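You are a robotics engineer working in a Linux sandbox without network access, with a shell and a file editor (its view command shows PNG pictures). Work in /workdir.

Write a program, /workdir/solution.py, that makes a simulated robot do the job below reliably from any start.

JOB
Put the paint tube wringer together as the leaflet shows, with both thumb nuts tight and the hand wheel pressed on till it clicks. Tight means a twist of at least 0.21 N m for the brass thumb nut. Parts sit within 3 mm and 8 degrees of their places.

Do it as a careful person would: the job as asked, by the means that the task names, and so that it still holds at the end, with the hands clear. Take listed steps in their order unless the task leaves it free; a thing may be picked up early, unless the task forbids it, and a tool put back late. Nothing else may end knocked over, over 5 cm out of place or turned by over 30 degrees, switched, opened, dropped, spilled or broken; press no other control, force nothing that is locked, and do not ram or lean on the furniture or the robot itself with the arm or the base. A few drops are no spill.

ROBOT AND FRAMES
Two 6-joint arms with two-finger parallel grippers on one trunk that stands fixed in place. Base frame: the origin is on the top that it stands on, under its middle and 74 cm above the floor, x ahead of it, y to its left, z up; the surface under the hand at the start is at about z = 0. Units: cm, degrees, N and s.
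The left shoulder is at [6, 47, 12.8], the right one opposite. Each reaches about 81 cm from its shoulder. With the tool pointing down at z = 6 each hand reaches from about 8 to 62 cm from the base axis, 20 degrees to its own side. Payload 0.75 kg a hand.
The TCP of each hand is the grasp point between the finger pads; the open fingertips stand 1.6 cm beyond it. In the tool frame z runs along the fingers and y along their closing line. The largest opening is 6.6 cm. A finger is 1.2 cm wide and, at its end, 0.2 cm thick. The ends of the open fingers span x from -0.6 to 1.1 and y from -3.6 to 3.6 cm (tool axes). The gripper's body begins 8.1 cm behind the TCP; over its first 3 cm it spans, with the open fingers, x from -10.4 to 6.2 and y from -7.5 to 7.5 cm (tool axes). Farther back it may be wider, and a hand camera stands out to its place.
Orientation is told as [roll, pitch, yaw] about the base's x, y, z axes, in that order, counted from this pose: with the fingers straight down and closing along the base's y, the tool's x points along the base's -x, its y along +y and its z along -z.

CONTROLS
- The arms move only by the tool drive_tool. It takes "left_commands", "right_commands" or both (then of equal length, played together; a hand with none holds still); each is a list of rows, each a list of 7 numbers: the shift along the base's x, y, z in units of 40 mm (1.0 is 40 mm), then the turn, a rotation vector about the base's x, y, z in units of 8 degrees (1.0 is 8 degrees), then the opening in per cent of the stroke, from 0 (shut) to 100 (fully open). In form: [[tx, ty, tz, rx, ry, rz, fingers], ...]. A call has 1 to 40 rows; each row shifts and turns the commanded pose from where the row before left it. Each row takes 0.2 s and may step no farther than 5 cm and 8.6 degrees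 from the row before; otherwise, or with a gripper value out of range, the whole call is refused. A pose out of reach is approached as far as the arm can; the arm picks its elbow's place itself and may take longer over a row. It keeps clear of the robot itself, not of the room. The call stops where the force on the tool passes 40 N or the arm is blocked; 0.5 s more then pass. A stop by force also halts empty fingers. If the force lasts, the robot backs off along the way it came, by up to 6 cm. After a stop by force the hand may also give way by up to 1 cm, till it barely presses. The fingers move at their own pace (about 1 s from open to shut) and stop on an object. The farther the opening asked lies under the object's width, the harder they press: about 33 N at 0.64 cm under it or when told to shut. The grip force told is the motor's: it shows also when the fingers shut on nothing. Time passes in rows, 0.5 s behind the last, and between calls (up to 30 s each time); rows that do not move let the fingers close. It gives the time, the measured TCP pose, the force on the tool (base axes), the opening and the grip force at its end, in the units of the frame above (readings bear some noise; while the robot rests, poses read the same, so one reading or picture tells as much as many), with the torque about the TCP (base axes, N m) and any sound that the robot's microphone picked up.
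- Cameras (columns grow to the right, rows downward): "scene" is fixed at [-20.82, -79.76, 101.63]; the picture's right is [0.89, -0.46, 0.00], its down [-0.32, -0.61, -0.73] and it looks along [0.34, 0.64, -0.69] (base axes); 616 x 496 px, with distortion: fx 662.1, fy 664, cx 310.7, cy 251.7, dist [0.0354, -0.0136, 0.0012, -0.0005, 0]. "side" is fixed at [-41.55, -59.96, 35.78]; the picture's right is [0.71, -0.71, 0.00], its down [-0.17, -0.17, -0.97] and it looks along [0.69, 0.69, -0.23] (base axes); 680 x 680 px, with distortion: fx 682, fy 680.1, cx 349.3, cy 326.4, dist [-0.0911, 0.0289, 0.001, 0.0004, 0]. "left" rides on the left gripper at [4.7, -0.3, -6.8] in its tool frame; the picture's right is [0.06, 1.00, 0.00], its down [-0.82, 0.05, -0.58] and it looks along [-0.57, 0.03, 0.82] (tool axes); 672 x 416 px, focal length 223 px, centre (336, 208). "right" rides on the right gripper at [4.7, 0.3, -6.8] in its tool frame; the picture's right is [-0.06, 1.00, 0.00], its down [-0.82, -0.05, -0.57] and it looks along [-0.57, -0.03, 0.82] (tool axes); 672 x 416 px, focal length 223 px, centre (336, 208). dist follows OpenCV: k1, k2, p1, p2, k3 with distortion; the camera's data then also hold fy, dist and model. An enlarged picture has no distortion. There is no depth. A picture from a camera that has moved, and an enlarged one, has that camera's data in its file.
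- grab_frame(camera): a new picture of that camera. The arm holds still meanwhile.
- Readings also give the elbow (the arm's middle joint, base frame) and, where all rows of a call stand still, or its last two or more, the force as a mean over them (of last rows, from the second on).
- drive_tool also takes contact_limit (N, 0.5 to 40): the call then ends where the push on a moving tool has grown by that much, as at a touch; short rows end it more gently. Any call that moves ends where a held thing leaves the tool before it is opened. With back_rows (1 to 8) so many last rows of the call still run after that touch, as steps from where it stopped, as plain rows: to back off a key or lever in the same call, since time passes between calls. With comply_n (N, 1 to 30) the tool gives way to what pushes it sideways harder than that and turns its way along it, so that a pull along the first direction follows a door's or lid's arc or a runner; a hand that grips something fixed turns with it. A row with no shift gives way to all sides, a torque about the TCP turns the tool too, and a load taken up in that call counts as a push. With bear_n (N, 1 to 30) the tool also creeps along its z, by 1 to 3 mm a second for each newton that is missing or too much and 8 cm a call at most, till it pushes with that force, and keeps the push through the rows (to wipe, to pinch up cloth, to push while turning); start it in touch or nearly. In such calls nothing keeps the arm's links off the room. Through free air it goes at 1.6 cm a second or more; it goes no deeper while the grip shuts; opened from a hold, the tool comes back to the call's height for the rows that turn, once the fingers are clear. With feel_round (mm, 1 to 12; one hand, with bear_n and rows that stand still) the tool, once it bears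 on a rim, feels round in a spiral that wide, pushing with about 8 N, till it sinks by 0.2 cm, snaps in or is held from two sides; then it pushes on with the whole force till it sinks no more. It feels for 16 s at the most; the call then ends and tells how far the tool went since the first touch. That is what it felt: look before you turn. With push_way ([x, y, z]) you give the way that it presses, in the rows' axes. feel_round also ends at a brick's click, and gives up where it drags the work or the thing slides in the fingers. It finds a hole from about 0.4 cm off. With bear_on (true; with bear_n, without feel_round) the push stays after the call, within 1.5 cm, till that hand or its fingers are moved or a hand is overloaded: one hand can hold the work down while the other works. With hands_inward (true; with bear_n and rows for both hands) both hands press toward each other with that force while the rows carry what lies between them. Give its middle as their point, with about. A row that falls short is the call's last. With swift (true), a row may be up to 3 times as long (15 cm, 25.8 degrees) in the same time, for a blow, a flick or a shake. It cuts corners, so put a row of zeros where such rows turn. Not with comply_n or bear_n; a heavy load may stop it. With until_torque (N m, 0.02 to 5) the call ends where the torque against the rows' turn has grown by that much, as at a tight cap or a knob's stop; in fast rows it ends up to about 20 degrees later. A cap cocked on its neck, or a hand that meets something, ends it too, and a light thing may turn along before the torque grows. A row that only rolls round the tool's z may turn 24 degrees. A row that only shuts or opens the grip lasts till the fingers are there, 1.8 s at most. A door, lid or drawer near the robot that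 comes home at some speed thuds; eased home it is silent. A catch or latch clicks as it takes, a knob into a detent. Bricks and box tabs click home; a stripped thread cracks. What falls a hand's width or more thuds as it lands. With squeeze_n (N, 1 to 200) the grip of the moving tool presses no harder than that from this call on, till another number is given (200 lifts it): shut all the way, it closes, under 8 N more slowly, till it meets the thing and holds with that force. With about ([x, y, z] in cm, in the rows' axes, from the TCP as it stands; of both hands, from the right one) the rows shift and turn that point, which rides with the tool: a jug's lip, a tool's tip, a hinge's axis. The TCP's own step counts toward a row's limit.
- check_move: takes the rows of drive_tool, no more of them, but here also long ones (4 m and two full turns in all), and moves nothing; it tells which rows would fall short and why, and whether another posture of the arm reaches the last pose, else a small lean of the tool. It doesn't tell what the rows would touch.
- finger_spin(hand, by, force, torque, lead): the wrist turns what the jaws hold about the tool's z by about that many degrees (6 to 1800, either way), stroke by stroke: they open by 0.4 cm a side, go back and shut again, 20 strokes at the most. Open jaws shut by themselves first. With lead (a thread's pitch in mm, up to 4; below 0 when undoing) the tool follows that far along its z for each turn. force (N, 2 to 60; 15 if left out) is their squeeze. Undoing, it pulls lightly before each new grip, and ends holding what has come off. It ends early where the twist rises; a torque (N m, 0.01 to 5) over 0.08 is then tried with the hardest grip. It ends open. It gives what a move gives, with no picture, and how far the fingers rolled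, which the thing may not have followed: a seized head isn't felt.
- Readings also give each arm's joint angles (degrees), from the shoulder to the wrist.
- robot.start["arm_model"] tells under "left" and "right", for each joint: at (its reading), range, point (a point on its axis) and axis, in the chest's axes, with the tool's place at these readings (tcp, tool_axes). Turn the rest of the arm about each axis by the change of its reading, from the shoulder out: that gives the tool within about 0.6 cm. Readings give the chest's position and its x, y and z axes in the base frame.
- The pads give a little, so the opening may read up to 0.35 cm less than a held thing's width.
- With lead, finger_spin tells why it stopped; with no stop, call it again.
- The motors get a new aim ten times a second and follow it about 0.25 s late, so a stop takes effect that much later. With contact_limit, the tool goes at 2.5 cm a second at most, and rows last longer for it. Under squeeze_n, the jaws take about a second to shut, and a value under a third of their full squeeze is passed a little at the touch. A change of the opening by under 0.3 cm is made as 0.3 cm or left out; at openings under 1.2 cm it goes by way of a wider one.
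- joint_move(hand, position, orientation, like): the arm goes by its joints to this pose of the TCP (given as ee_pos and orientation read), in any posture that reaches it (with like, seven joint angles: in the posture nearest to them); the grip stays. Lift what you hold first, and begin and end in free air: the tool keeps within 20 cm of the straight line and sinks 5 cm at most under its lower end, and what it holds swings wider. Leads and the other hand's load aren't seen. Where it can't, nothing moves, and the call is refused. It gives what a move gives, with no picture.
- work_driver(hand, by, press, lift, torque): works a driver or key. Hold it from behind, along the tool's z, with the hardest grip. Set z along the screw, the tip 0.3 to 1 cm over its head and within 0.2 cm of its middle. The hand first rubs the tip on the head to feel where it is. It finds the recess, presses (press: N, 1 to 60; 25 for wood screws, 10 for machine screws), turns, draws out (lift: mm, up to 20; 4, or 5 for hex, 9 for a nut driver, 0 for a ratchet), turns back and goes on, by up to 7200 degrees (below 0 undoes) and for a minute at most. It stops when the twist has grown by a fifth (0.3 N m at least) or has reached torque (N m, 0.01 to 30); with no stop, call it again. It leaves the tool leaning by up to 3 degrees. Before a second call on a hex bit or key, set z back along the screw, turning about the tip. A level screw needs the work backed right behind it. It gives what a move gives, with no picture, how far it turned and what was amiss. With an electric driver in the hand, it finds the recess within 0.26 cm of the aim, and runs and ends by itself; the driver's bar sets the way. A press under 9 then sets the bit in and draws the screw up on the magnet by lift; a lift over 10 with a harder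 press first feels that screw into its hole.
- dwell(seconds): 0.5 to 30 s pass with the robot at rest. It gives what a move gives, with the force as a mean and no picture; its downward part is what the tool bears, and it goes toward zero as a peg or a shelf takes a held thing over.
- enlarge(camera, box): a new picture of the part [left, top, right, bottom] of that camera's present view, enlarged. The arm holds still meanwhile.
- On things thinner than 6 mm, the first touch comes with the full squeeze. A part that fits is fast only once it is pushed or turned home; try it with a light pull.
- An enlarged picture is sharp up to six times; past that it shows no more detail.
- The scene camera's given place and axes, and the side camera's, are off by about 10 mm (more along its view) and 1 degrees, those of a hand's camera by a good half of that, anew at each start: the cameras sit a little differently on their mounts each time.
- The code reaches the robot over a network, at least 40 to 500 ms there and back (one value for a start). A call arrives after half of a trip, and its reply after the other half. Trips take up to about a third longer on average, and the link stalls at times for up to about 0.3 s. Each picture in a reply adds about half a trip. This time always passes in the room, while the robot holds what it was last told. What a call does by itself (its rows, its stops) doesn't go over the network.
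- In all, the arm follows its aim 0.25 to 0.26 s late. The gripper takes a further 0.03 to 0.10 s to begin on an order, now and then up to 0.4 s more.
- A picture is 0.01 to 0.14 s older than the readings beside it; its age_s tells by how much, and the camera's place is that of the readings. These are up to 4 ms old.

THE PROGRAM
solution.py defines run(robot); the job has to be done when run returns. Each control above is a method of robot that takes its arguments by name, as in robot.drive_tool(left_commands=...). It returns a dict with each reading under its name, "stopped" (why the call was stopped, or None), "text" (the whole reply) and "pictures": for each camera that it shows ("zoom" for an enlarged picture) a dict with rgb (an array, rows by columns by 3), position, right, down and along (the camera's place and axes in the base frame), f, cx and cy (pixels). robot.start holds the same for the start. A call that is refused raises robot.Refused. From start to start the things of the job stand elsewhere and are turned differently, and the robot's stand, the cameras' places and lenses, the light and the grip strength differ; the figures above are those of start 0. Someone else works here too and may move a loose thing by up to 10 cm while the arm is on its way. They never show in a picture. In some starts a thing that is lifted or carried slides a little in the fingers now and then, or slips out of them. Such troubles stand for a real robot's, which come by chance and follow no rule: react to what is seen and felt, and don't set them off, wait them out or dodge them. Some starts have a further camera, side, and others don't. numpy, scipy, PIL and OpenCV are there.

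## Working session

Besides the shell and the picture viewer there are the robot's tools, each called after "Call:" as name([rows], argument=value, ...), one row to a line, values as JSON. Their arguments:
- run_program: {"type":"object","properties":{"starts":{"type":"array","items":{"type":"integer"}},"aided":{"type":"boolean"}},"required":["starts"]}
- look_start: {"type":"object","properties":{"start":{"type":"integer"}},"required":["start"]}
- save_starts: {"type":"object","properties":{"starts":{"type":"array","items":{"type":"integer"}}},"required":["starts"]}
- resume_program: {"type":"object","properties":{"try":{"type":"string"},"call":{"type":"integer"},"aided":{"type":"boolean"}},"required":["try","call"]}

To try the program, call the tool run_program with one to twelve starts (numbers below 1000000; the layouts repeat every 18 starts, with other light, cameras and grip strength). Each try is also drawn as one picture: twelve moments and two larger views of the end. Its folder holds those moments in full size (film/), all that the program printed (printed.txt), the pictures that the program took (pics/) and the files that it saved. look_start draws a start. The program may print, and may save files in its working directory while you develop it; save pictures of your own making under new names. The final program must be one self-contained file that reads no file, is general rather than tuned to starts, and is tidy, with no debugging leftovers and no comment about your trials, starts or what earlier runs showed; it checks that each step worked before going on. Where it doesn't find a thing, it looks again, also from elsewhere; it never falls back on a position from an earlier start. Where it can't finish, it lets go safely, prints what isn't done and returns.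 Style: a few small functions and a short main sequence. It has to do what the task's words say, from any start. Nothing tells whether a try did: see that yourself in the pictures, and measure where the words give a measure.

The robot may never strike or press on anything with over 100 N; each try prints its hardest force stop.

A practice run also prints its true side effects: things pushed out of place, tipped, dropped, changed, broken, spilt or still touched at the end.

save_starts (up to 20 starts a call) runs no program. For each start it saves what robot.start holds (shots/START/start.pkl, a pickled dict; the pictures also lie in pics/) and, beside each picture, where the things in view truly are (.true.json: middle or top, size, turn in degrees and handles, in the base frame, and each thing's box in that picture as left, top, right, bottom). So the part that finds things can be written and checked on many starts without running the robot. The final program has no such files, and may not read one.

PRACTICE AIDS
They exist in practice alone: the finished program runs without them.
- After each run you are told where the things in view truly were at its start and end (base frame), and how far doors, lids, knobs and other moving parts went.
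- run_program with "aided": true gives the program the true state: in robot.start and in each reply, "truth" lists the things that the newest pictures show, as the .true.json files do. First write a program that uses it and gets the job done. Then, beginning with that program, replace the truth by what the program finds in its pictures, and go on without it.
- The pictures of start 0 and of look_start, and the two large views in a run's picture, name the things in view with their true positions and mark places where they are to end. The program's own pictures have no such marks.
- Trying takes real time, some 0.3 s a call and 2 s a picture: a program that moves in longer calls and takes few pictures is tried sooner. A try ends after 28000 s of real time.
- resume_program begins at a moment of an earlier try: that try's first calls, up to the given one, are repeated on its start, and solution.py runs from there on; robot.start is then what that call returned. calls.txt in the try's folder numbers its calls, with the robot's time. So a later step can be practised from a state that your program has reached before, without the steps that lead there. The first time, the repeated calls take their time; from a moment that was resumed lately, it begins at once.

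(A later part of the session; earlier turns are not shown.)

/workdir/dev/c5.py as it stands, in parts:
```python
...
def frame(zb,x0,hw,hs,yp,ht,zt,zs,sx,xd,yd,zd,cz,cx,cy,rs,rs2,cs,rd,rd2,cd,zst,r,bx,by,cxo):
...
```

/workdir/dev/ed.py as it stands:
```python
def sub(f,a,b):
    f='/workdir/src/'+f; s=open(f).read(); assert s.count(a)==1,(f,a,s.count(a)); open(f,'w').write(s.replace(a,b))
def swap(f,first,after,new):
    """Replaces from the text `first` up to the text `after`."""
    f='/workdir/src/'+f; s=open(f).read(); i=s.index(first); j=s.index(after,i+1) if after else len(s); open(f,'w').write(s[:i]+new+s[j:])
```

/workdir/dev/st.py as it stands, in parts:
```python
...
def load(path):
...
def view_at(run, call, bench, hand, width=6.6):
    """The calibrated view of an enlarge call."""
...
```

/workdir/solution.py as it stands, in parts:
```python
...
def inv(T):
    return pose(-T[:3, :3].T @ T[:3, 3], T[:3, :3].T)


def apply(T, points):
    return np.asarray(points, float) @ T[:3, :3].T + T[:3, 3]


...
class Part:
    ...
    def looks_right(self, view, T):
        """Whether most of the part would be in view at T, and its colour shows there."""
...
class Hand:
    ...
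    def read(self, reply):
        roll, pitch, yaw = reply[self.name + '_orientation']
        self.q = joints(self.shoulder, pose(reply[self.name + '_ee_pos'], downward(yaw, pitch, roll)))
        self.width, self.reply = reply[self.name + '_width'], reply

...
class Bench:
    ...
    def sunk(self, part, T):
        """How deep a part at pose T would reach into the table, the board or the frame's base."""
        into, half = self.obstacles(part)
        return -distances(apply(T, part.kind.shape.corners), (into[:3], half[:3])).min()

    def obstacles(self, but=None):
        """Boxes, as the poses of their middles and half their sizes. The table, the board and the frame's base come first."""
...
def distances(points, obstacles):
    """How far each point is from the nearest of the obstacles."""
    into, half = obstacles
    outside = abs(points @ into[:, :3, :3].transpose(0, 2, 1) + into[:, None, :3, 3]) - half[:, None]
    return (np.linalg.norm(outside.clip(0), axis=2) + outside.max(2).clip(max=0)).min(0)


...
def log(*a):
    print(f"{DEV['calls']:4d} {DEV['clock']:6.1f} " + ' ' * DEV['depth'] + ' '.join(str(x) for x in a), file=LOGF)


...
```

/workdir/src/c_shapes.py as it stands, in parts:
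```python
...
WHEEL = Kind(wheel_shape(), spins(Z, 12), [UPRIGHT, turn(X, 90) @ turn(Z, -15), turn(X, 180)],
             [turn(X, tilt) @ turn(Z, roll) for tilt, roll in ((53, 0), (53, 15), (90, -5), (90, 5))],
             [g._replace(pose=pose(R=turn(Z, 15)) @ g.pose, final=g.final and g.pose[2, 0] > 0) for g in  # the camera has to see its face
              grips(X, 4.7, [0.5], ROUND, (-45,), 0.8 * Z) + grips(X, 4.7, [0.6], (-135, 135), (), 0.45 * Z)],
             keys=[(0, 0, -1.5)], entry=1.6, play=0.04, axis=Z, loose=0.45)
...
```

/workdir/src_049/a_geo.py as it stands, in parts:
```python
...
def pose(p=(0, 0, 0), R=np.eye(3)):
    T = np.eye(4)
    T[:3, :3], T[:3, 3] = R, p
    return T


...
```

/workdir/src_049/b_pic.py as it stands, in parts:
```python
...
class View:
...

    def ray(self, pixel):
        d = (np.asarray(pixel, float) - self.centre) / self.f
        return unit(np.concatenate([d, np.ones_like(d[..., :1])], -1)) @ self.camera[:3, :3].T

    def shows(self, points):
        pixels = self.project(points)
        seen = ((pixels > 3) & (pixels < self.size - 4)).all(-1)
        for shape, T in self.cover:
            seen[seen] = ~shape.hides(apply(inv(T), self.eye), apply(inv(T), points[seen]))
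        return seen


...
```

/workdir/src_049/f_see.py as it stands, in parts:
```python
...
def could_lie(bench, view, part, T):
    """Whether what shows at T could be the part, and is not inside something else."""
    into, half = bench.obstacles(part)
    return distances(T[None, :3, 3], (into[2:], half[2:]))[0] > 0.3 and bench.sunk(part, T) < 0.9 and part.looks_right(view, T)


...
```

```bash
cd /workdir/dev; cat > e62.py <<'EOF'
from ed import *
sub('f_see.py', '''    """Whether what shows at T could be the part, and is not inside something else."""
    into, half = bench.obstacles(part)
    return distances(T[None, :3, 3], (into[2:], half[2:]))[0] > 0.3 and bench.sunk(part, T) < 0.9 and part.looks_right(view, T)
''', '''    """Whether what shows at T could be the part: it is not inside something else, nor printed on the leaflet."""
    into, half = bench.obstacles(part)
    x, y, _ = apply(inv(bench.leaflet) @ T, part.kind.shape.corners).T
    if ((x > -8.3) & (abs(y) < 22.5)).any():
        return False
    return distances(T[None, :3, 3], (into[2:], half[2:]))[0] > 0.3 and bench.sunk(part, T) < 0.9 and part.looks_right(view, T)
''')
swap('b_pic.py', "    def ray(self, pixel):", "    def shows(self, points):", "")
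EOF
PYTHONPATH=. python3 e62.py
cat > final.py <<'EOF'
import glob
head='''"""Puts the paint tube wringer together in the leaflet's order.

The hands' cameras find each thing by fitting its known shape to the edges in a picture. The arms are steered by their
joints, whose offsets are learnt first from looks at the frame. Each step is checked, and begun anew after a mishap."""
'''
src=head+'\n\n\n'.join(open(f).read().strip('\n') for f in sorted(glob.glob('/workdir/src/[a-y]_*.py')))+'\n'
compile(src,'solution','exec'); open('/workdir/solution.py','w').write(src)
EOF
python3 final.py; cd ..; python3 -m pyflakes solution.py 2>&1 | head; python3 -c "import solution"; rm -rf __pycache__; grep -n -i "trial\|start[0-9]\|debug\|todo\|runs/" solution.py; wc solution.py; rm -rf src_051; cp -r src src_051; cp solution.py final_051.py
```

```text
python3.13: No module named pyflakes
 1502  9942 73863 solution.py
```

```bash
cd /workdir/dev; cat > q5.py <<'EOF'
from st import *
b=load('048_start135/ck_58.pkl'); p=b.parts[6]; print(p.pose[:3,3])
view,tool=view_at('048_start135',29,b,b.hands['left']); print(could_lie(b,view,p,p.pose))
call=[int(l.split()[0]) for l in open('/workdir/runs/048_start135/log.txt') if 'see WHEEL' in l and ' OK' in l][0]
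hand=[l.split()[4] for l in open('/workdir/runs/048_start135/log.txt') if '> inspect' in l and 'wheel' in l and int(l.split()[0])==call-1][0]
view,tool=view_at('048_start135',call,b,b.hands[hand]); p=b.parts[10]; print(p.pose[:3,3],could_lie(b,view,p,p.pose))
EOF
python3 q5.py
```

```text
[51.15 19.93  3.06]
False
[ 50.1  -23.29   1.65] True
```

Call:
run_program(starts=[158,159,160,161,162,163,164,165,166,167,168,169])

```text
start 158: the program ran to its end; ended at 1200 s after 535 calls; force stops 0; side effects: none; picture: runs/051_start158/film.png
truly, at the start (base frame, cm): brass roller middle [25.0, 28.2, 2.4], turned -54.0 degrees; steel roller middle [31.5, 29.0, 2.4], turned -55.0 degrees; white spacer block middle [29.8, -4.1, 1.3], turned -81.0 degrees; red pressure block middle [20.2, -11.9, 0.8], turned -13.0 degrees; white spacer block middle [32.3, -9.3, 1.3], turned -150.0 degrees; red pressure block middle [25.7, -25.4, 0.7], turned -103.0 degrees; bridge plate middle [39.5, 29.0, 1.8], turned -90.0 degrees; tube bed middle [40.2, 8.4, 3.0], turned -97.0 degrees; brass thumb nut middle [4.6, 7.2, 0.7], turned -103.0 degrees; brass thumb nut middle [29.7, -18.6, 1.3], turned 116.0 degrees; hand wheel middle [42.0, -24.7, 1.7], turned -156.0 degrees; wringer frame middle [29.0, 9.0, 6.5], turned -90.0 degrees; wringer board middle [33.0, 9.0, 1.3], turned -90.0 degrees; wringer leaflet middle [58.7, 1.1, 13.3], turned -84.0 degrees; saucer leaflet middle [62.8, 56.5, 13.3], turned -90.0 degrees
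truly, at the end (base frame, cm): brass roller middle [29.9, 8.8, 5.8], turned -9.0 degrees; steel roller middle [29.9, 9.6, 8.4], turned -4.0 degrees; white spacer block middle [30.3, 14.1, 7.1], turned 86.0 degrees; red pressure block middle [29.5, 5.1, 9.7], turned 86.0 degrees; white spacer block middle [29.6, 5.1, 7.1], turned -95.0 degrees; red pressure block middle [30.2, 14.1, 9.7], turned -94.0 degrees; bridge plate middle [30.0, 9.5, 10.9], turned -94.0 degrees; tube bed middle [24.6, 10.0, 4.4], turned 86.0 degrees; brass thumb nut middle [28.8, 14.2, 12.0], turned -176.0 degrees; brass thumb nut middle [31.1, 5.0, 12.0], turned 26.0 degrees; hand wheel middle [29.4, 2.3, 5.8], turned 176.0 degrees; wringer frame middle [27.9, 9.7, 6.5], turned -94.0 degrees; wringer board middle [32.9, 9.1, 1.3], turned -90.0 degrees
The wringer is put together.

start 159: the program ran to its end; ended at 1633 s after 594 calls; force stops 0; side effects: none; picture: runs/051_start159/film.png
truly, at the start (base frame, cm): brass roller middle [20.0, 23.2, 2.4], turned -55.0 degrees; steel roller middle [26.5, 24.0, 2.4], turned -57.0 degrees; white spacer block middle [12.5, -4.3, 0.7], turned 79.0 degrees; red pressure block middle [16.3, -18.4, 1.3], turned 149.0 degrees; white spacer block middle [39.8, -26.1, 1.3], turned -65.0 degrees; red pressure block middle [6.5, -22.3, 0.7], turned 173.0 degrees; bridge plate middle [34.5, 24.0, 1.8], turned -90.0 degrees; tube bed middle [37.0, -11.4, 3.0], turned -90.0 degrees; brass thumb nut middle [28.1, -11.3, 1.3], turned -110.0 degrees; brass thumb nut middle [29.9, -34.0, 0.7], turned 74.0 degrees; hand wheel middle [32.8, -19.1, 2.1], turned 33.0 degrees; wringer frame middle [24.0, 4.0, 6.5], turned -90.0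 degrees; wringer board middle [28.0, 4.0, 1.3], turned -90.0 degrees; wringer leaflet middle [55.0, 6.1, 13.3], turned -86.0 degrees
truly, at the end (base frame, cm): brass roller middle [26.3, 4.1, 5.8], turned 4.0 degrees; steel roller middle [26.3, 4.9, 8.4], turned -176.0 degrees; white spacer block middle [26.5, 0.4, 7.1], turned 94.0 degrees; red pressure block middle [26.5, 0.4, 9.7], turned 94.0 degrees; white spacer block middle [26.0, 9.4, 7.1], turned -86.0 degrees; red pressure block middle [25.9, 9.4, 9.7], turned 94.0 degrees; bridge plate middle [26.2, 4.8, 10.9], turned -86.0 degrees; tube bed middle [20.9, 4.4, 4.4], turned -86.0 degrees; brass thumb nut middle [28.0, 0.4, 12.0], turned -111.0 degrees; brass thumb nut middle [24.4, 9.2, 12.0], turned 90.0 degrees; hand wheel middle [26.7, -2.4, 5.8], turned -176.0 degrees; wringer frame middle [24.2, 4.7, 6.5], turned -86.0 degrees; wringer board middle [27.9, 4.1, 1.3], turned -90.0 degrees; saucer leaflet middle [57.9, 51.5, 13.3], turned -90.0 degrees; wringer leaflet middle [55.0, 6.1, 13.3], turned -86.0 degrees
The wringer is put together.

start 160: the program ran to its end; ended at 1251 s after 547 calls; force stops 0; side effects: none; picture: runs/051_start160/film.png
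truly, at the start (base frame, cm): brass roller middle [20.0, 23.2, 2.4], turned -55.0 degrees; steel roller middle [26.5, 24.0, 2.4], turned -56.0 degrees; white spacer block middle [13.2, 2.5, 0.7], turned -118.0 degrees; red pressure block middle [27.0, -25.1, 1.3], turned -161.0 degrees; white spacer block middle [22.5, -14.8, 1.3], turned 21.0 degrees; red pressure block middle [8.7, -25.6, 0.7], turned -114.0 degrees; bridge plate middle [34.5, 24.0, 1.8], turned -90.0 degrees; tube bed middle [36.7, 1.4, 3.0], turned 52.0 degrees; brass thumb nut middle [14.9, -10.6, 0.8], turned -2.0 degrees; brass thumb nut middle [28.5, -19.3, 1.3], turned 62.0 degrees; hand wheel middle [39.2, -24.5, 2.1], turned 62.0 degrees; wringer frame middle [24.0, 4.0, 6.5], turned -90.0 degrees; wringer board middle [28.0, 4.0, 1.3], turned -90.0 degrees; wringer leaflet middle [54.8, -5.7, 13.3], turned -93.0 degrees
truly, at the end (base frame, cm): brass roller middle [26.0, 3.4, 5.8], turned -3.0 degrees; steel roller middle [26.0, 4.2, 8.4], turned -177.0 degrees; white spacer block middle [26.0, -0.3, 7.1], turned 90.0 degrees; red pressure block middle [26.0, 8.7, 9.7], turned -90.0 degrees; white spacer block middle [26.0, 8.8, 7.1], turned 90.0 degrees; red pressure block middle [26.0, -0.3, 9.7], turned -90.0 degrees; bridge plate middle [25.9, 4.1, 10.9], turned -90.0 degrees; tube bed middle [20.6, 4.1, 4.4], turned -90.0 degrees; brass thumb nut middle [24.4, 8.7, 12.0], turned -167.0 degrees; brass thumb nut middle [27.5, -0.3, 12.0], turned 12.0 degrees; hand wheel middle [26.0, -3.0, 5.8], turned 0.0 degrees; wringer frame middle [24.0, 4.2, 6.5], turned -90.0 degrees; wringer board middle [28.0, 4.1, 1.3], turned -90.0 degrees; saucer leaflet middle [57.9, 51.5, 13.3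], turned -90.0 degrees; wringer leaflet middle [54.8, -5.7, 13.3], turned -93.0 degrees
The wringer is put together.

start 161: the program ran to its end; ended at 3134 s after 873 calls; force stops 0; side effects: none; picture: runs/051_start161/film.png
truly, at the start (base frame, cm): brass roller middle [25.0, 28.2, 2.4], turned -56.0 degrees; steel roller middle [31.5, 29.0, 2.4], turned -57.0 degrees; white spacer block middle [20.5, -4.7, 1.1], turned -109.0 degrees; red pressure block middle [27.2, -26.6, 0.7], turned 21.0 degrees; white spacer block middle [21.3, -9.3, 1.3], turned -76.0 degrees; red pressure block middle [17.0, -25.6, 0.7], turned -13.0 degrees; bridge plate middle [39.5, 29.0, 1.8], turned -90.0 degrees; tube bed middle [41.6, 13.9, 3.0], turned 97.0 degrees; brass thumb nut middle [13.1, 4.3, 0.7], turned 32.0 degrees; brass thumb nut middle [16.9, -15.5, 0.7], turned 172.0 degrees; hand wheel middle [42.3, -16.8, 2.1], turned -46.0 degrees; wringer frame middle [29.0, 9.0, 6.5], turned -90.0 degrees; wringer board middle [33.0, 9.0, 1.3], turned -90.0 degrees; wringer leaflet middle [60.0, 4.7, 13.3], turned -91.0 degrees
truly, at the end (base frame, cm): brass roller middle [31.0, 8.1, 5.8], turned -179.0 degrees; steel roller middle [30.9, 9.1, 8.4], turned 0.0 degrees; white spacer block middle [31.0, 13.6, 7.1], turned -90.0 degrees; red pressure block middle [27.2, -26.6, 0.7], turned 21.0 degrees; white spacer block middle [31.0, 4.5, 7.1], turned -90.0 degrees; red pressure block middle [31.0, 4.3, 10.4], turned 90.0 degrees; bridge plate middle [39.5, 29.0, 1.8], turned -90.0 degrees; tube bed middle [41.6, 13.9, 3.0], turned 97.0 degrees; brass thumb nut middle [13.1, 4.3, 0.7], turned 32.0 degrees; brass thumb nut middle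 [16.9, -15.5, 0.7], turned 172.0 degrees; hand wheel middle [42.3, -16.8, 2.1], turned -46.0 degrees; wringer frame middle [29.0, 9.0, 6.5], turned -90.0 degrees; wringer board middle [33.0, 9.0, 1.3], turned -90.0 degrees
red pressure block: it does not show in its place
red pressure block: it is not to be seen
red pressure block: it is not to be seen
red pressure block: it is not to be seen
red pressure block: it is not to be seen
red pressure block: it is not to be seen
red pressure block: it is not to be seen
red pressure block: it keeps lying elsewhere
red pressure block: it is not to be seen
Stopped, as the red pressure block could not be fitted. Not done: red pressure block, red pressure block, bridge plate, thumb nut, thumb nut, tube bed, hand wheel

start 162: the program ran to its end; ended at 1491 s after 591 calls; force stops 0; side effects: none; picture: runs/051_start162/film.png
truly, at the start (base frame, cm): brass roller middle [25.0, 28.2, 2.4], turned -54.0 degrees; steel roller middle [31.5, 29.0, 2.4], turned -55.0 degrees; white spacer block middle [19.7, 12.4, 0.7], turned 11.0 degrees; red pressure block middle [22.6, -14.8, 1.3], turned -112.0 degrees; white spacer block middle [19.5, -9.8, 0.7], turned -176.0 degrees; red pressure block middle [17.2, -24.1, 0.7], turned 146.0 degrees; bridge plate middle [39.5, 29.0, 1.8], turned -90.0 degrees; tube bed middle [39.4, -4.3, 3.0], turned -109.0 degrees; brass thumb nut middle [10.3, 0.6, 0.7], turned -158.0 degrees; brass thumb nut middle [31.5, -20.9, 1.3], turned 115.0 degrees; hand wheel middle [47.0, -21.3, 1.7], turned 150.0 degrees; wringer frame middle [29.0, 9.0, 6.5], turned -90.0 degrees; wringer board middle [33.0, 9.0, 1.3], turned -90.0 degrees; wringer leaflet middle [58.6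, 6.8, 13.3], turned -88.0 degrees
truly, at the end (base frame, cm): brass roller middle [31.3, 9.6, 5.8], turned 3.0 degrees; steel roller middle [31.2, 10.3, 8.4], turned -172.0 degrees; white spacer block middle [31.7, 5.8, 7.1], turned 96.0 degrees; red pressure block middle [31.7, 5.8, 9.7], turned -84.0 degrees; white spacer block middle [30.7, 14.9, 7.1], turned -84.0 degrees; red pressure block middle [30.7, 14.8, 9.7], turned -84.0 degrees; bridge plate middle [31.3, 10.4, 10.9], turned -84.0 degrees; tube bed middle [25.8, 9.7, 4.4], turned 96.0 degrees; brass thumb nut middle [33.2, 6.0, 12.0], turned 126.0 degrees; brass thumb nut middle [29.2, 14.7, 12.0], turned 33.0 degrees; hand wheel middle [32.1, 3.1, 5.8], turned 7.0 degrees; wringer frame middle [29.2, 10.1, 6.5], turned -84.0 degrees; wringer board middle [33.0, 9.2, 1.3], turned -90.0 degrees
tube bed: it does not show in the fingers
The wringer is put together.

start 163: the program ran to its end; ended at 1187 s after 522 calls; force stops 0; side effects: none; picture: runs/051_start163/film.png
truly, at the start (base frame, cm): brass roller middle [25.0, 28.2, 2.4], turned -54.0 degrees; steel roller middle [31.5, 29.0, 2.4], turned -56.0 degrees; white spacer block middle [17.0, 3.4, 0.7], turned -153.0 degrees; red pressure block middle [10.0, -13.7, 0.7], turned 137.0 degrees; white spacer block middle [20.1, -9.5, 0.8], turned -100.0 degrees; red pressure block middle [11.5, -23.8, 0.7], turned -179.0 degrees; bridge plate middle [39.5, 29.0, 1.8], turned -90.0 degrees; tube bed middle [41.1, -6.0, 3.0], turned -70.0 degrees; brass thumb nut middle [12.6, 3.7, 0.7], turned 175.0 degrees; brass thumb nut middle [31.8, -20.8, 1.3], turned -15.0 degrees; hand wheel middle [37.3, -17.9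, 2.1], turned -2.0 degrees; wringer frame middle [29.0, 9.0, 6.5], turned -90.0 degrees; wringer board middle [33.0, 9.0, 1.3], turned -90.0 degrees; wringer leaflet middle [57.9, -1.2, 13.3], turned -88.0 degrees; saucer leaflet middle [62.9, 56.5, 13.3], turned -90.0 degrees
truly, at the end (base frame, cm): brass roller middle [31.0, 9.0, 5.8], turned -176.0 degrees; steel roller middle [30.9, 9.7, 8.4], turned 4.0 degrees; white spacer block middle [30.7, 14.3, 7.1], turned -87.0 degrees; red pressure block middle [31.2, 5.3, 9.7], turned -87.0 degrees; white spacer block middle [31.2, 5.3, 7.1], turned -87.0 degrees; red pressure block middle [30.7, 14.2, 9.7], turned -87.0 degrees; bridge plate middle [31.1, 9.7, 10.9], turned -87.0 degrees; tube bed middle [25.6, 9.4, 4.4], turned 95.0 degrees; brass thumb nut middle [32.7, 5.3, 12.0], turned 128.0 degrees; brass thumb nut middle [29.2, 14.2, 12.0], turned -64.0 degrees; hand wheel middle [31.4, 2.5, 5.8], turned -176.0 degrees; wringer frame middle [29.0, 9.6, 6.5], turned -87.0 degrees; wringer board middle [32.9, 9.1, 1.3], turned -90.0 degrees
white spacer block: it has moved
The wringer is put together.

start 164: the program ran to its end; ended at 1281 s after 542 calls; force stops 0; side effects: none; picture: runs/051_start164/film.png
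truly, at the start (base frame, cm): brass roller middle [20.0, 23.2, 2.4], turned -56.0 degrees; steel roller middle [26.5, 24.0, 2.4], turned -58.0 degrees; white spacer block middle [28.2, -10.9, 1.3], turned 5.0 degrees; red pressure block middle [22.3, -33.0, 0.7], turned -173.0 degrees; white spacer block middle [24.3, 15.7, 1.3], turned 107.0 degrees; red pressure block middle [7.1, -23.2, 0.7], turned -146.0 degrees; bridge plate middle [34.5, 24.0, 1.8], turned -90.0 degrees; tube bed middle [37.8, 11.4, 3.0], turned -95.0 degrees; brass thumb nut middle [6.7, -8.0, 0.7], turned -59.0 degrees; brass thumb nut middle [25.7, -28.1, 0.8], turned -71.0 degrees; hand wheel middle [36.2, -20.3, 2.1], turned -85.0 degrees; wringer leaflet middle [54.3, 2.3, 13.3], turned -84.0 degrees; wringer frame middle [24.0, 4.0, 6.5], turned -90.0 degrees; wringer board middle [28.0, 4.0, 1.3], turned -90.0 degrees
truly, at the end (base frame, cm): brass roller middle [26.0, 3.7, 5.8], turned 2.0 degrees; steel roller middle [26.1, 4.4, 8.4], turned -176.0 degrees; white spacer block middle [25.9, 9.0, 7.1], turned 92.0 degrees; red pressure block middle [25.9, 8.9, 9.7], turned -88.0 degrees; white spacer block middle [26.2, -0.1, 7.1], turned 92.0 degrees; red pressure block middle [26.1, -0.1, 9.7], turned 92.0 degrees; bridge plate middle [25.9, 4.5, 10.9], turned -89.0 degrees; tube bed middle [20.7, 4.3, 4.4], turned -88.0 degrees; brass thumb nut middle [27.6, 0.0, 12.0], turned -94.0 degrees; brass thumb nut middle [24.4, 8.9, 12.0], turned 149.0 degrees; hand wheel middle [26.3, -2.8, 5.8], turned -178.0 degrees; wringer frame middle [24.0, 4.4, 6.5], turned -88.0 degrees; wringer board middle [28.0, 4.1, 1.3], turned -90.0 degrees; saucer leaflet middle [57.9, 51.5,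 13.3], turned -90.0 degrees
The wringer is put together.

start 165: the program ran to its end; ended at 1232 s after 551 calls; force stops 0; side effects: none; picture: runs/051_start165/film.png
truly, at the start (base frame, cm): brass roller middle [20.0, 23.2, 2.4], turned -56.0 degrees; steel roller middle [26.5, 24.0, 2.4], turned -57.0 degrees; white spacer block middle [15.0, 2.7, 0.8], turned -150.0 degrees; red pressure block middle [23.9, -23.6, 1.3], turned -50.0 degrees; white spacer block middle [25.6, -12.8, 1.3], turned 33.0 degrees; red pressure block middle [15.0, -29.8, 0.7], turned 52.0 degrees; bridge plate middle [34.5, 24.0, 1.8], turned -90.0 degrees; tube bed middle [34.9, 7.7, 3.0], turned 1.0 degrees; brass thumb nut middle [28.6, -6.4, 1.3], turned 81.0 degrees; brass thumb nut middle [1.8, -18.4, 0.7], turned -30.0 degrees; hand wheel middle [39.3, -24.6, 2.1], turned -102.0 degrees; wringer leaflet middle [54.1, -1.0, 13.3], turned -92.0 degrees; wringer frame middle [24.0, 4.0, 6.5], turned -90.0 degrees; wringer board middle [28.0, 4.0, 1.3], turned -90.0 degrees; saucer leaflet middle [57.9, 51.5, 13.3], turned -90.0 degrees
truly, at the end (base frame, cm): brass roller middle [26.2, 3.7, 5.8], turned -177.0 degrees; steel roller middle [26.1, 4.5, 8.4], turned 3.0 degrees; white spacer block middle [26.3, 0.0, 7.1], turned -88.0 degrees; red pressure block middle [26.4, 0.0, 9.7], turned -88.0 degrees; white spacer block middle [26.0, 9.0, 7.1], turned 92.0 degrees; red pressure block middle [25.9, 9.0, 9.7], turned 92.0 degrees; bridge plate middle [26.2, 4.5, 10.9], turned -88.0 degrees; tube bed middle [20.7, 4.2, 4.4], turned -87.0 degrees; brass thumb nut middle [27.8, 0.0, 12.0], turned 17.0 degrees; brass thumb nut middle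 [24.5, 8.9, 12.0], turned -79.0 degrees; hand wheel middle [26.5, -2.8, 5.8], turned -177.0 degrees; wringer frame middle [24.2, 4.4, 6.5], turned -88.0 degrees; wringer board middle [28.0, 4.1, 1.3], turned -90.0 degrees; saucer leaflet middle [57.9, 51.5, 13.3], turned -90.0 degrees
The wringer is put together.

start 166: the program ran to its end; ended at 1329 s after 524 calls; force stops 0; side effects: none; picture: runs/051_start166/film.png
truly, at the start (base frame, cm): brass roller middle [25.0, 28.2, 2.4], turned -55.0 degrees; steel roller middle [31.5, 29.0, 2.4], turned -56.0 degrees; white spacer block middle [13.1, 3.3, 0.7], turned -155.0 degrees; red pressure block middle [31.3, -11.9, 1.3], turned -102.0 degrees; white spacer block middle [20.5, -8.3, 1.1], turned 70.0 degrees; red pressure block middle [18.3, -21.0, 0.7], turned 179.0 degrees; bridge plate middle [39.5, 29.0, 1.8], turned -90.0 degrees; tube bed middle [42.1, 3.0, 3.0], turned 81.0 degrees; brass thumb nut middle [29.6, -2.0, 1.3], turned -119.0 degrees; brass thumb nut middle [13.9, -11.7, 0.7], turned 105.0 degrees; hand wheel middle [46.7, -23.1, 1.7], turned -113.0 degrees; wringer frame middle [29.0, 9.0, 6.5], turned -90.0 degrees; wringer board middle [33.0, 9.0, 1.3], turned -90.0 degrees; wringer leaflet middle [58.0, 11.2, 13.3], turned -92.0 degrees
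truly, at the end (base frame, cm): brass roller middle [30.9, 8.4, 5.8], turned -179.0 degrees; steel roller middle [30.9, 9.2, 8.4], turned 2.0 degrees; white spacer block middle [30.9, 4.7, 7.1], turned -89.0 degrees; red pressure block middle [30.9, 4.7, 9.7], turned -89.0 degrees; white spacer block middle [30.9, 13.8, 7.1], turned 90.0 degrees; red pressure block middle [30.9, 13.7, 9.7], turned -90.0 degrees; bridge plate middle [30.9, 9.2, 10.9], turned -90.0 degrees; tube bed middle [25.5, 9.2, 4.4], turned -90.0 degrees; brass thumb nut middle [32.4, 4.7, 12.0], turned -95.0 degrees; brass thumb nut middle [29.4, 13.7, 12.0], turned 85.0 degrees; hand wheel middle [31.0, 2.0, 5.8], turned -179.0 degrees; wringer frame middle [28.9, 9.2, 6.5], turned -90.0 degrees; wringer board middle [32.9, 9.1, 1.3], turned -90.0 degrees; wringer leaflet middle [58.0, 11.2, 13.3], turned -92.0 degrees
The wringer is put together.

start 167: the program ran to its end; ended at 1316 s after 550 calls; force stops 0; side effects: none; picture: runs/051_start167/film.png
truly, at the start (base frame, cm): brass roller middle [20.0, 23.2, 2.4], turned -54.0 degrees; steel roller middle [26.5, 24.0, 2.4], turned -55.0 degrees; white spacer block middle [8.2, -4.0, 0.7], turned -133.0 degrees; red pressure block middle [23.1, -33.1, 0.7], turned 174.0 degrees; white spacer block middle [17.7, -13.2, 1.3], turned -35.0 degrees; red pressure block middle [16.5, -29.9, 0.7], turned -71.0 degrees; bridge plate middle [34.5, 24.0, 1.8], turned -90.0 degrees; tube bed middle [34.2, 3.3, 3.0], turned 75.0 degrees; brass thumb nut middle [23.1, -8.3, 1.3], turned -170.0 degrees; brass thumb nut middle [24.1, -26.5, 1.3], turned 169.0 degrees; hand wheel middle [39.0, -21.5, 2.1], turned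 -156.0 degrees; wringer frame middle [24.0, 4.0, 6.5], turned -90.0 degrees; wringer board middle [28.0, 4.0, 1.3], turned -90.0 degrees; wringer leaflet middle [54.9, 1.6, 13.3], turned -90.0 degrees
truly, at the end (base frame, cm): brass roller middle [26.4, 4.5, 5.8], turned 5.0 degrees; steel roller middle [26.2, 5.3, 8.4], turned 6.0 degrees; white spacer block middle [26.7, 0.8, 7.1], turned -84.0 degrees; red pressure block middle [25.8, 9.8, 9.7], turned -83.0 degrees; white spacer block middle [25.8, 9.8, 7.1], turned 96.0 degrees; red pressure block middle [26.7, 0.8, 9.7], turned -84.0 degrees; bridge plate middle [26.2, 5.3, 10.9], turned -84.0 degrees; tube bed middle [20.9, 4.6, 4.4], turned -84.0 degrees; brass thumb nut middle [28.2, 0.9, 12.0], turned -147.0 degrees; brass thumb nut middle [24.3, 9.6, 12.0], turned 179.0 degrees; hand wheel middle [27.1, -2.0, 5.8], turned -174.0 degrees; wringer frame middle [24.3, 5.0, 6.5], turned -84.0 degrees; wringer board middle [28.0, 4.1, 1.3], turned -90.0 degrees; saucer leaflet middle [57.9, 51.5, 13.3], turned -90.0 degrees
The wringer is put together.

start 168: the program ran to its end; ended at 1335 s after 560 calls; force stops 0; side effects: none; picture: runs/051_start168/film.png
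truly, at the start (base frame, cm): brass roller middle [25.0, 23.2, 2.4], turned -54.0 degrees; steel roller middle [31.5, 24.0, 2.4], turned -55.0 degrees; white spacer block middle [16.5, -4.3, 0.7], turned 165.0 degrees; red pressure block middle [19.6, -20.6, 0.9], turned 24.0 degrees; white spacer block middle [20.1, -14.9, 0.9], turned -159.0 degrees; red pressure block middle [6.0, -21.9, 0.7], turned -129.0 degrees; bridge plate middle [39.5, 24.0, 1.8], turned -90.0 degrees; tube bed middle [40.1, -1.7, 3.0], turned 48.0 degrees; brass thumb nut middle [28.5, -6.7, 1.3], turned -170.0 degrees; brass thumb nut middle [31.2, -26.2, 1.3], turned -17.0 degrees; hand wheel middle [36.3, -18.1, 2.1], turned -13.0 degrees; wringer frame middle [29.0, 4.0, 6.5], turned -90.0 degrees; wringer board middle [33.0, 4.0, 1.3], turned -90.0 degrees; wringer leaflet middle [58.4, -3.2, 13.3], turned -94.0 degrees
truly, at the end (base frame, cm): brass roller middle [31.0, 3.7, 5.8], turned -177.0 degrees; steel roller middle [31.0, 4.5, 8.4], turned 3.0 degrees; white spacer block middle [30.8, 9.0, 7.1], turned -88.0 degrees; red pressure block middle [31.1, 0.0, 9.7], turned 92.0 degrees; white spacer block middle [31.2, 0.0, 7.1], turned -88.0 degrees; bridge plate middle [31.0, 4.6, 10.9], turned -88.0 degrees; tube bed middle [25.7, 4.2, 4.4], turned 92.0 degrees; brass thumb nut middle [32.7, 0.0, 12.0], turned -154.0 degrees; brass thumb nut middle [29.4, 8.9, 12.0], turned -89.0 degrees; hand wheel middle [31.3, -2.8, 5.8], turned 2.0 degrees; wringer frame middle [29.0, 4.4, 6.5], turned -88.0 degrees; wringer board middle [33.0, 4.1, 1.3], turned -90.0 degrees
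The wringer is put together.

start 169: the program ran to its end; ended at 1317 s after 542 calls; force stops 0; side effects: none; picture: runs/051_start169/film.png
truly, at the start (base frame, cm): brass roller middle [25.0, 28.2, 2.4], turned -55.0 degrees; steel roller middle [31.5, 29.0, 2.4], turned -56.0 degrees; white spacer block middle [20.2, -6.0, 0.8], turned -173.0 degrees; red pressure block middle [12.2, -13.4, 0.7], turned -82.0 degrees; white spacer block middle [31.0, -8.8, 1.3], turned -36.0 degrees; red pressure block middle [12.8, -28.5, 0.7], turned 23.0 degrees; bridge plate middle [39.5, 29.0, 1.8], turned -90.0 degrees; tube bed middle [38.3, -8.8, 3.0], turned 20.0 degrees; brass thumb nut middle [12.0, 4.1, 0.7], turned 138.0 degrees; brass thumb nut middle [31.1, -14.4, 1.3], turned 122.0 degrees; hand wheel middle [44.0, -17.1, 2.1], turned -56.0 degrees; wringer frame middle [29.0, 9.0, 6.5], turned -90.0 degrees; wringer board middle [33.0, 9.0, 1.3], turned -90.0 degrees; wringer leaflet middle [58.1, 9.6, 13.3], turned -92.0 degrees
truly, at the end (base frame, cm): brass roller middle [31.0, 8.7, 5.8], turned -177.0 degrees; steel roller middle [30.9, 9.4, 8.4], turned 2.0 degrees; white spacer block middle [30.8, 14.0, 7.1], turned -88.0 degrees; red pressure block middle [31.0, 4.9, 9.7], turned -88.0 degrees; white spacer block middle [31.1, 4.9, 7.1], turned -88.0 degrees; red pressure block middle [30.8, 13.9, 9.7], turned 92.0 degrees; bridge plate middle [31.0, 9.4, 10.9], turned -88.0 degrees; tube bed middle [25.6, 9.2, 4.4], turned -88.0 degrees; brass thumb nut middle [32.6, 5.0, 12.0], turned 53.0 degrees; brass thumb nut middle [29.3, 13.9, 12.0], turned 40.0 degrees; hand wheel middle [31.2, 2.2, 5.8], turned 1.0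 degrees; wringer frame middle [29.0, 9.4, 6.5], turned -88.0 degrees; wringer board middle [33.0, 9.1, 1.3], turned -90.0 degrees; wringer leaflet middle [58.1, 9.6, 13.3], turned -92.0 degrees
The wringer is put together.
```

```bash
cd /workdir; d=runs/051_start161; ls $d; ls $d/pics | wc -l; grep -n "bear_n\|feel_round" $d/calls.txt | cut -c1-160 | head -20; sed -n 1,3p $d/calls.txt | cut -c1-300
```

```text
calls.txt
film
film.png
pics
printed.txt
solution.py
802
1 5.3 s drive_tool
2 5.5 s enlarge
3 13.1 s drive_tool
```

View /workdir/runs/051_start168/film.png

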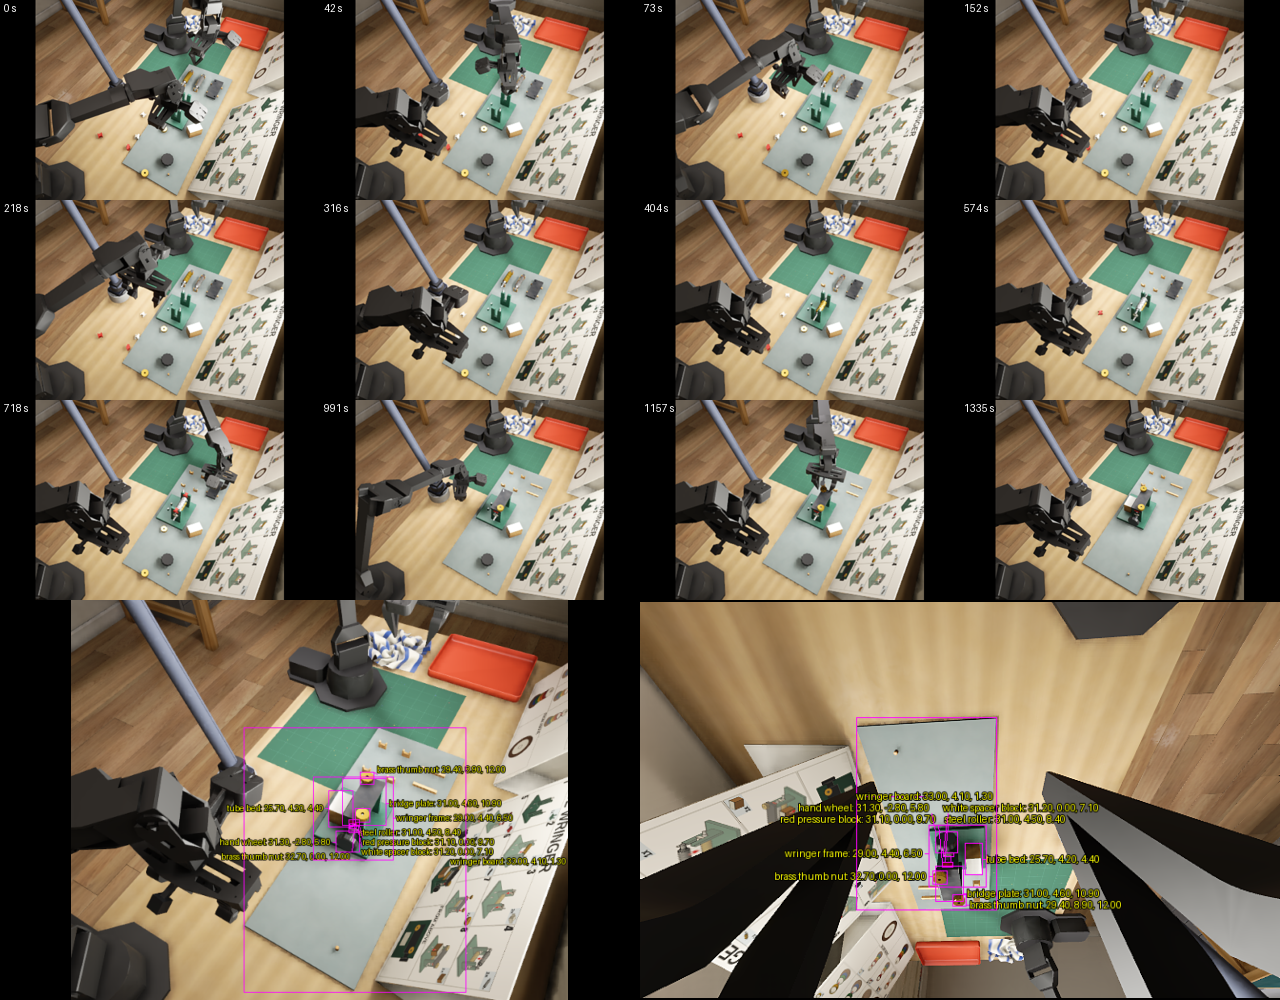

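```bash
cd /workdir; d=runs/051_start161; python3 - <<'EOF'
import glob,json,cv2,numpy as np
d='/workdir/runs/051_start161'
calls=[l.split() for l in open(d+'/calls.txt')]
enl=[int(c[0]) for c in calls if 'enlarge' in c]
pics=sorted(glob.glob(d+'/pics/*_zoom.json'),key=lambda f:int(f.split('/')[-1].split('_')[0]))
print(len(enl),len(pics))
for c,f in zip(enl,pics):
    if 120<c<230:
        s=json.load(open(f)); print(c,calls[c-1][1],f.split('/')[-1],np.round(s['position'],1),round(s['f']))
EOF
```

```text
397 397
123 445.1 155_zoom.json [29.5 14.4 23.3] 945
124 445.7 156_zoom.json [29.5 14.4 23.3] 377
126 449.4 158_zoom.json [29.3 14.5 21.8] 945
127 449.9 159_zoom.json [29.3 14.5 21.8] 339
132 463.4 165_zoom.json [31.5 14.8 23.2] 346
133 465.3 166_zoom.json [31.5 14.8 23.3] 975
135 472.4 168_zoom.json [31.4 34.2 16.4] 425
137 478.2 171_zoom.json [31.2 34.2 12.6] 351
141 482.9 175_zoom.json [31.2 34.  14. ] 304
144 488.8 178_zoom.json [31.  14.6 21. ] 305
145 489.4 179_zoom.json [31.  14.6 21. ] 346
147 492.5 181_zoom.json [31.  14.7 19.1] 304
148 493.0 182_zoom.json [31.  14.7 19.1] 318
154 505.6 189_zoom.json [31.  14.6 21.9] 354
155 507.5 190_zoom.json [31.  14.6 22. ] 388
158 517.6 193_zoom.json [ 16.  -30.5  15.1] 1061
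160 523.5 195_zoom.json [ 16.  -30.4  10.7] 874
166 530.8 202_zoom.json [ 16.2 -30.   13.2] 907
168 536.9 204_zoom.json [ 7.8 -7.1 10.8] 912
172 542.7 208_zoom.json [ 7.8 -6.9 14.9] 1046
175 557.0 211_zoom.json [16.  -1.5 14.2] 1052
176 559.4 212_zoom.json [16.  -1.5 14.1] 520
178 566.9 215_zoom.json [25.5 36.3 39. ] 413
180 574.9 217_zoom.json [ 25.7 -18.7  37. ] 403
181 579.0 218_zoom.json [ 25.7 -18.7  37.1] 1336
184 590.8 222_zoom.json [15.  -5.4 12.4] 1046
186 595.2 224_zoom.json [14.4 -6.   9.3] 935
191 601.1 229_zoom.json [13.7 -6.4 11.4] 959
194 610.0 232_zoom.json [24.6  4.7 19.6] 955
195 610.4 233_zoom.json [24.6  4.8 19.6] 301
197 614.0 235_zoom.json [24.8  5.  18.8] 955
198 614.5 236_zoom.json [24.8  5.  18.8] 283
205 628.1 244_zoom.json [23.2  4.3 24. ] 359
206 630.3 245_zoom.json [23.2  4.2 24.2] 996
212 637.9 251_zoom.json [26.6  5.  25.5] 399
213 640.2 252_zoom.json [26.6  5.  25.5] 1018
215 648.8 254_zoom.json [36.3  5.  24.4] 388
216 651.1 255_zoom.json [36.3  5.  24.3] 1011
218 658.5 258_zoom.json [25.4 36.4 37.6] 413
220 666.2 260_zoom.json [ 25.6 -19.   37.5] 403
222 673.5 262_zoom.json [ 29.3 -35.3  38.2] 403
224 681.2 264_zoom.json [21.8 18.5 37.6] 413
225 685.3 265_zoom.json [21.8 18.5 37.6] 1336
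228 694.8 269_zoom.json [ 37.6 -27.2  37.3] 403
```

```bash
cd /workdir; python3 - <<'EOF'
import cv2,numpy as np
d='/workdir/runs/051_start161/pics/'
ims=[]
for n in (229,232,233,235,236,244,245,252,255):
    im=cv2.imread(f'{d}{n}_zoom.png'); im=cv2.resize(im,None,fx=.8,fy=.8); cv2.putText(im,str(n),(4,22),0,.8,(0,255,255),2); ims.append(im)
cv2.imwrite('v/a.png',np.vstack([np.hstack(ims[i:i+3]) for i in (0,3,6)]))
EOF
sed -n 192,217p runs/051_start161/calls.txt | tr '\n' ';'
```

```text
192 608.3 s drive_tool;193 609.8 s drive_tool;194 610.0 s enlarge;195 610.4 s enlarge;196 613.8 s drive_tool;197 614.0 s enlarge;198 614.5 s enlarge;199 617.7 s drive_tool;200 619.0 s drive_tool;201 620.3 s drive_tool;202 624.6 s drive_tool;203 625.7 s drive_tool;204 628.0 s drive_tool;205 628.1 s enlarge;206 630.3 s enlarge;207 632.3 s drive_tool;208 633.5 s drive_tool;209 634.6 s drive_tool;210 635.9 s drive_tool;211 637.7 s drive_tool;212 637.9 s enlarge;213 640.2 s enlarge;214 648.6 s drive_tool;215 648.8 s enlarge;216 651.1 s enlarge;217 658.3 s drive_tool;
```

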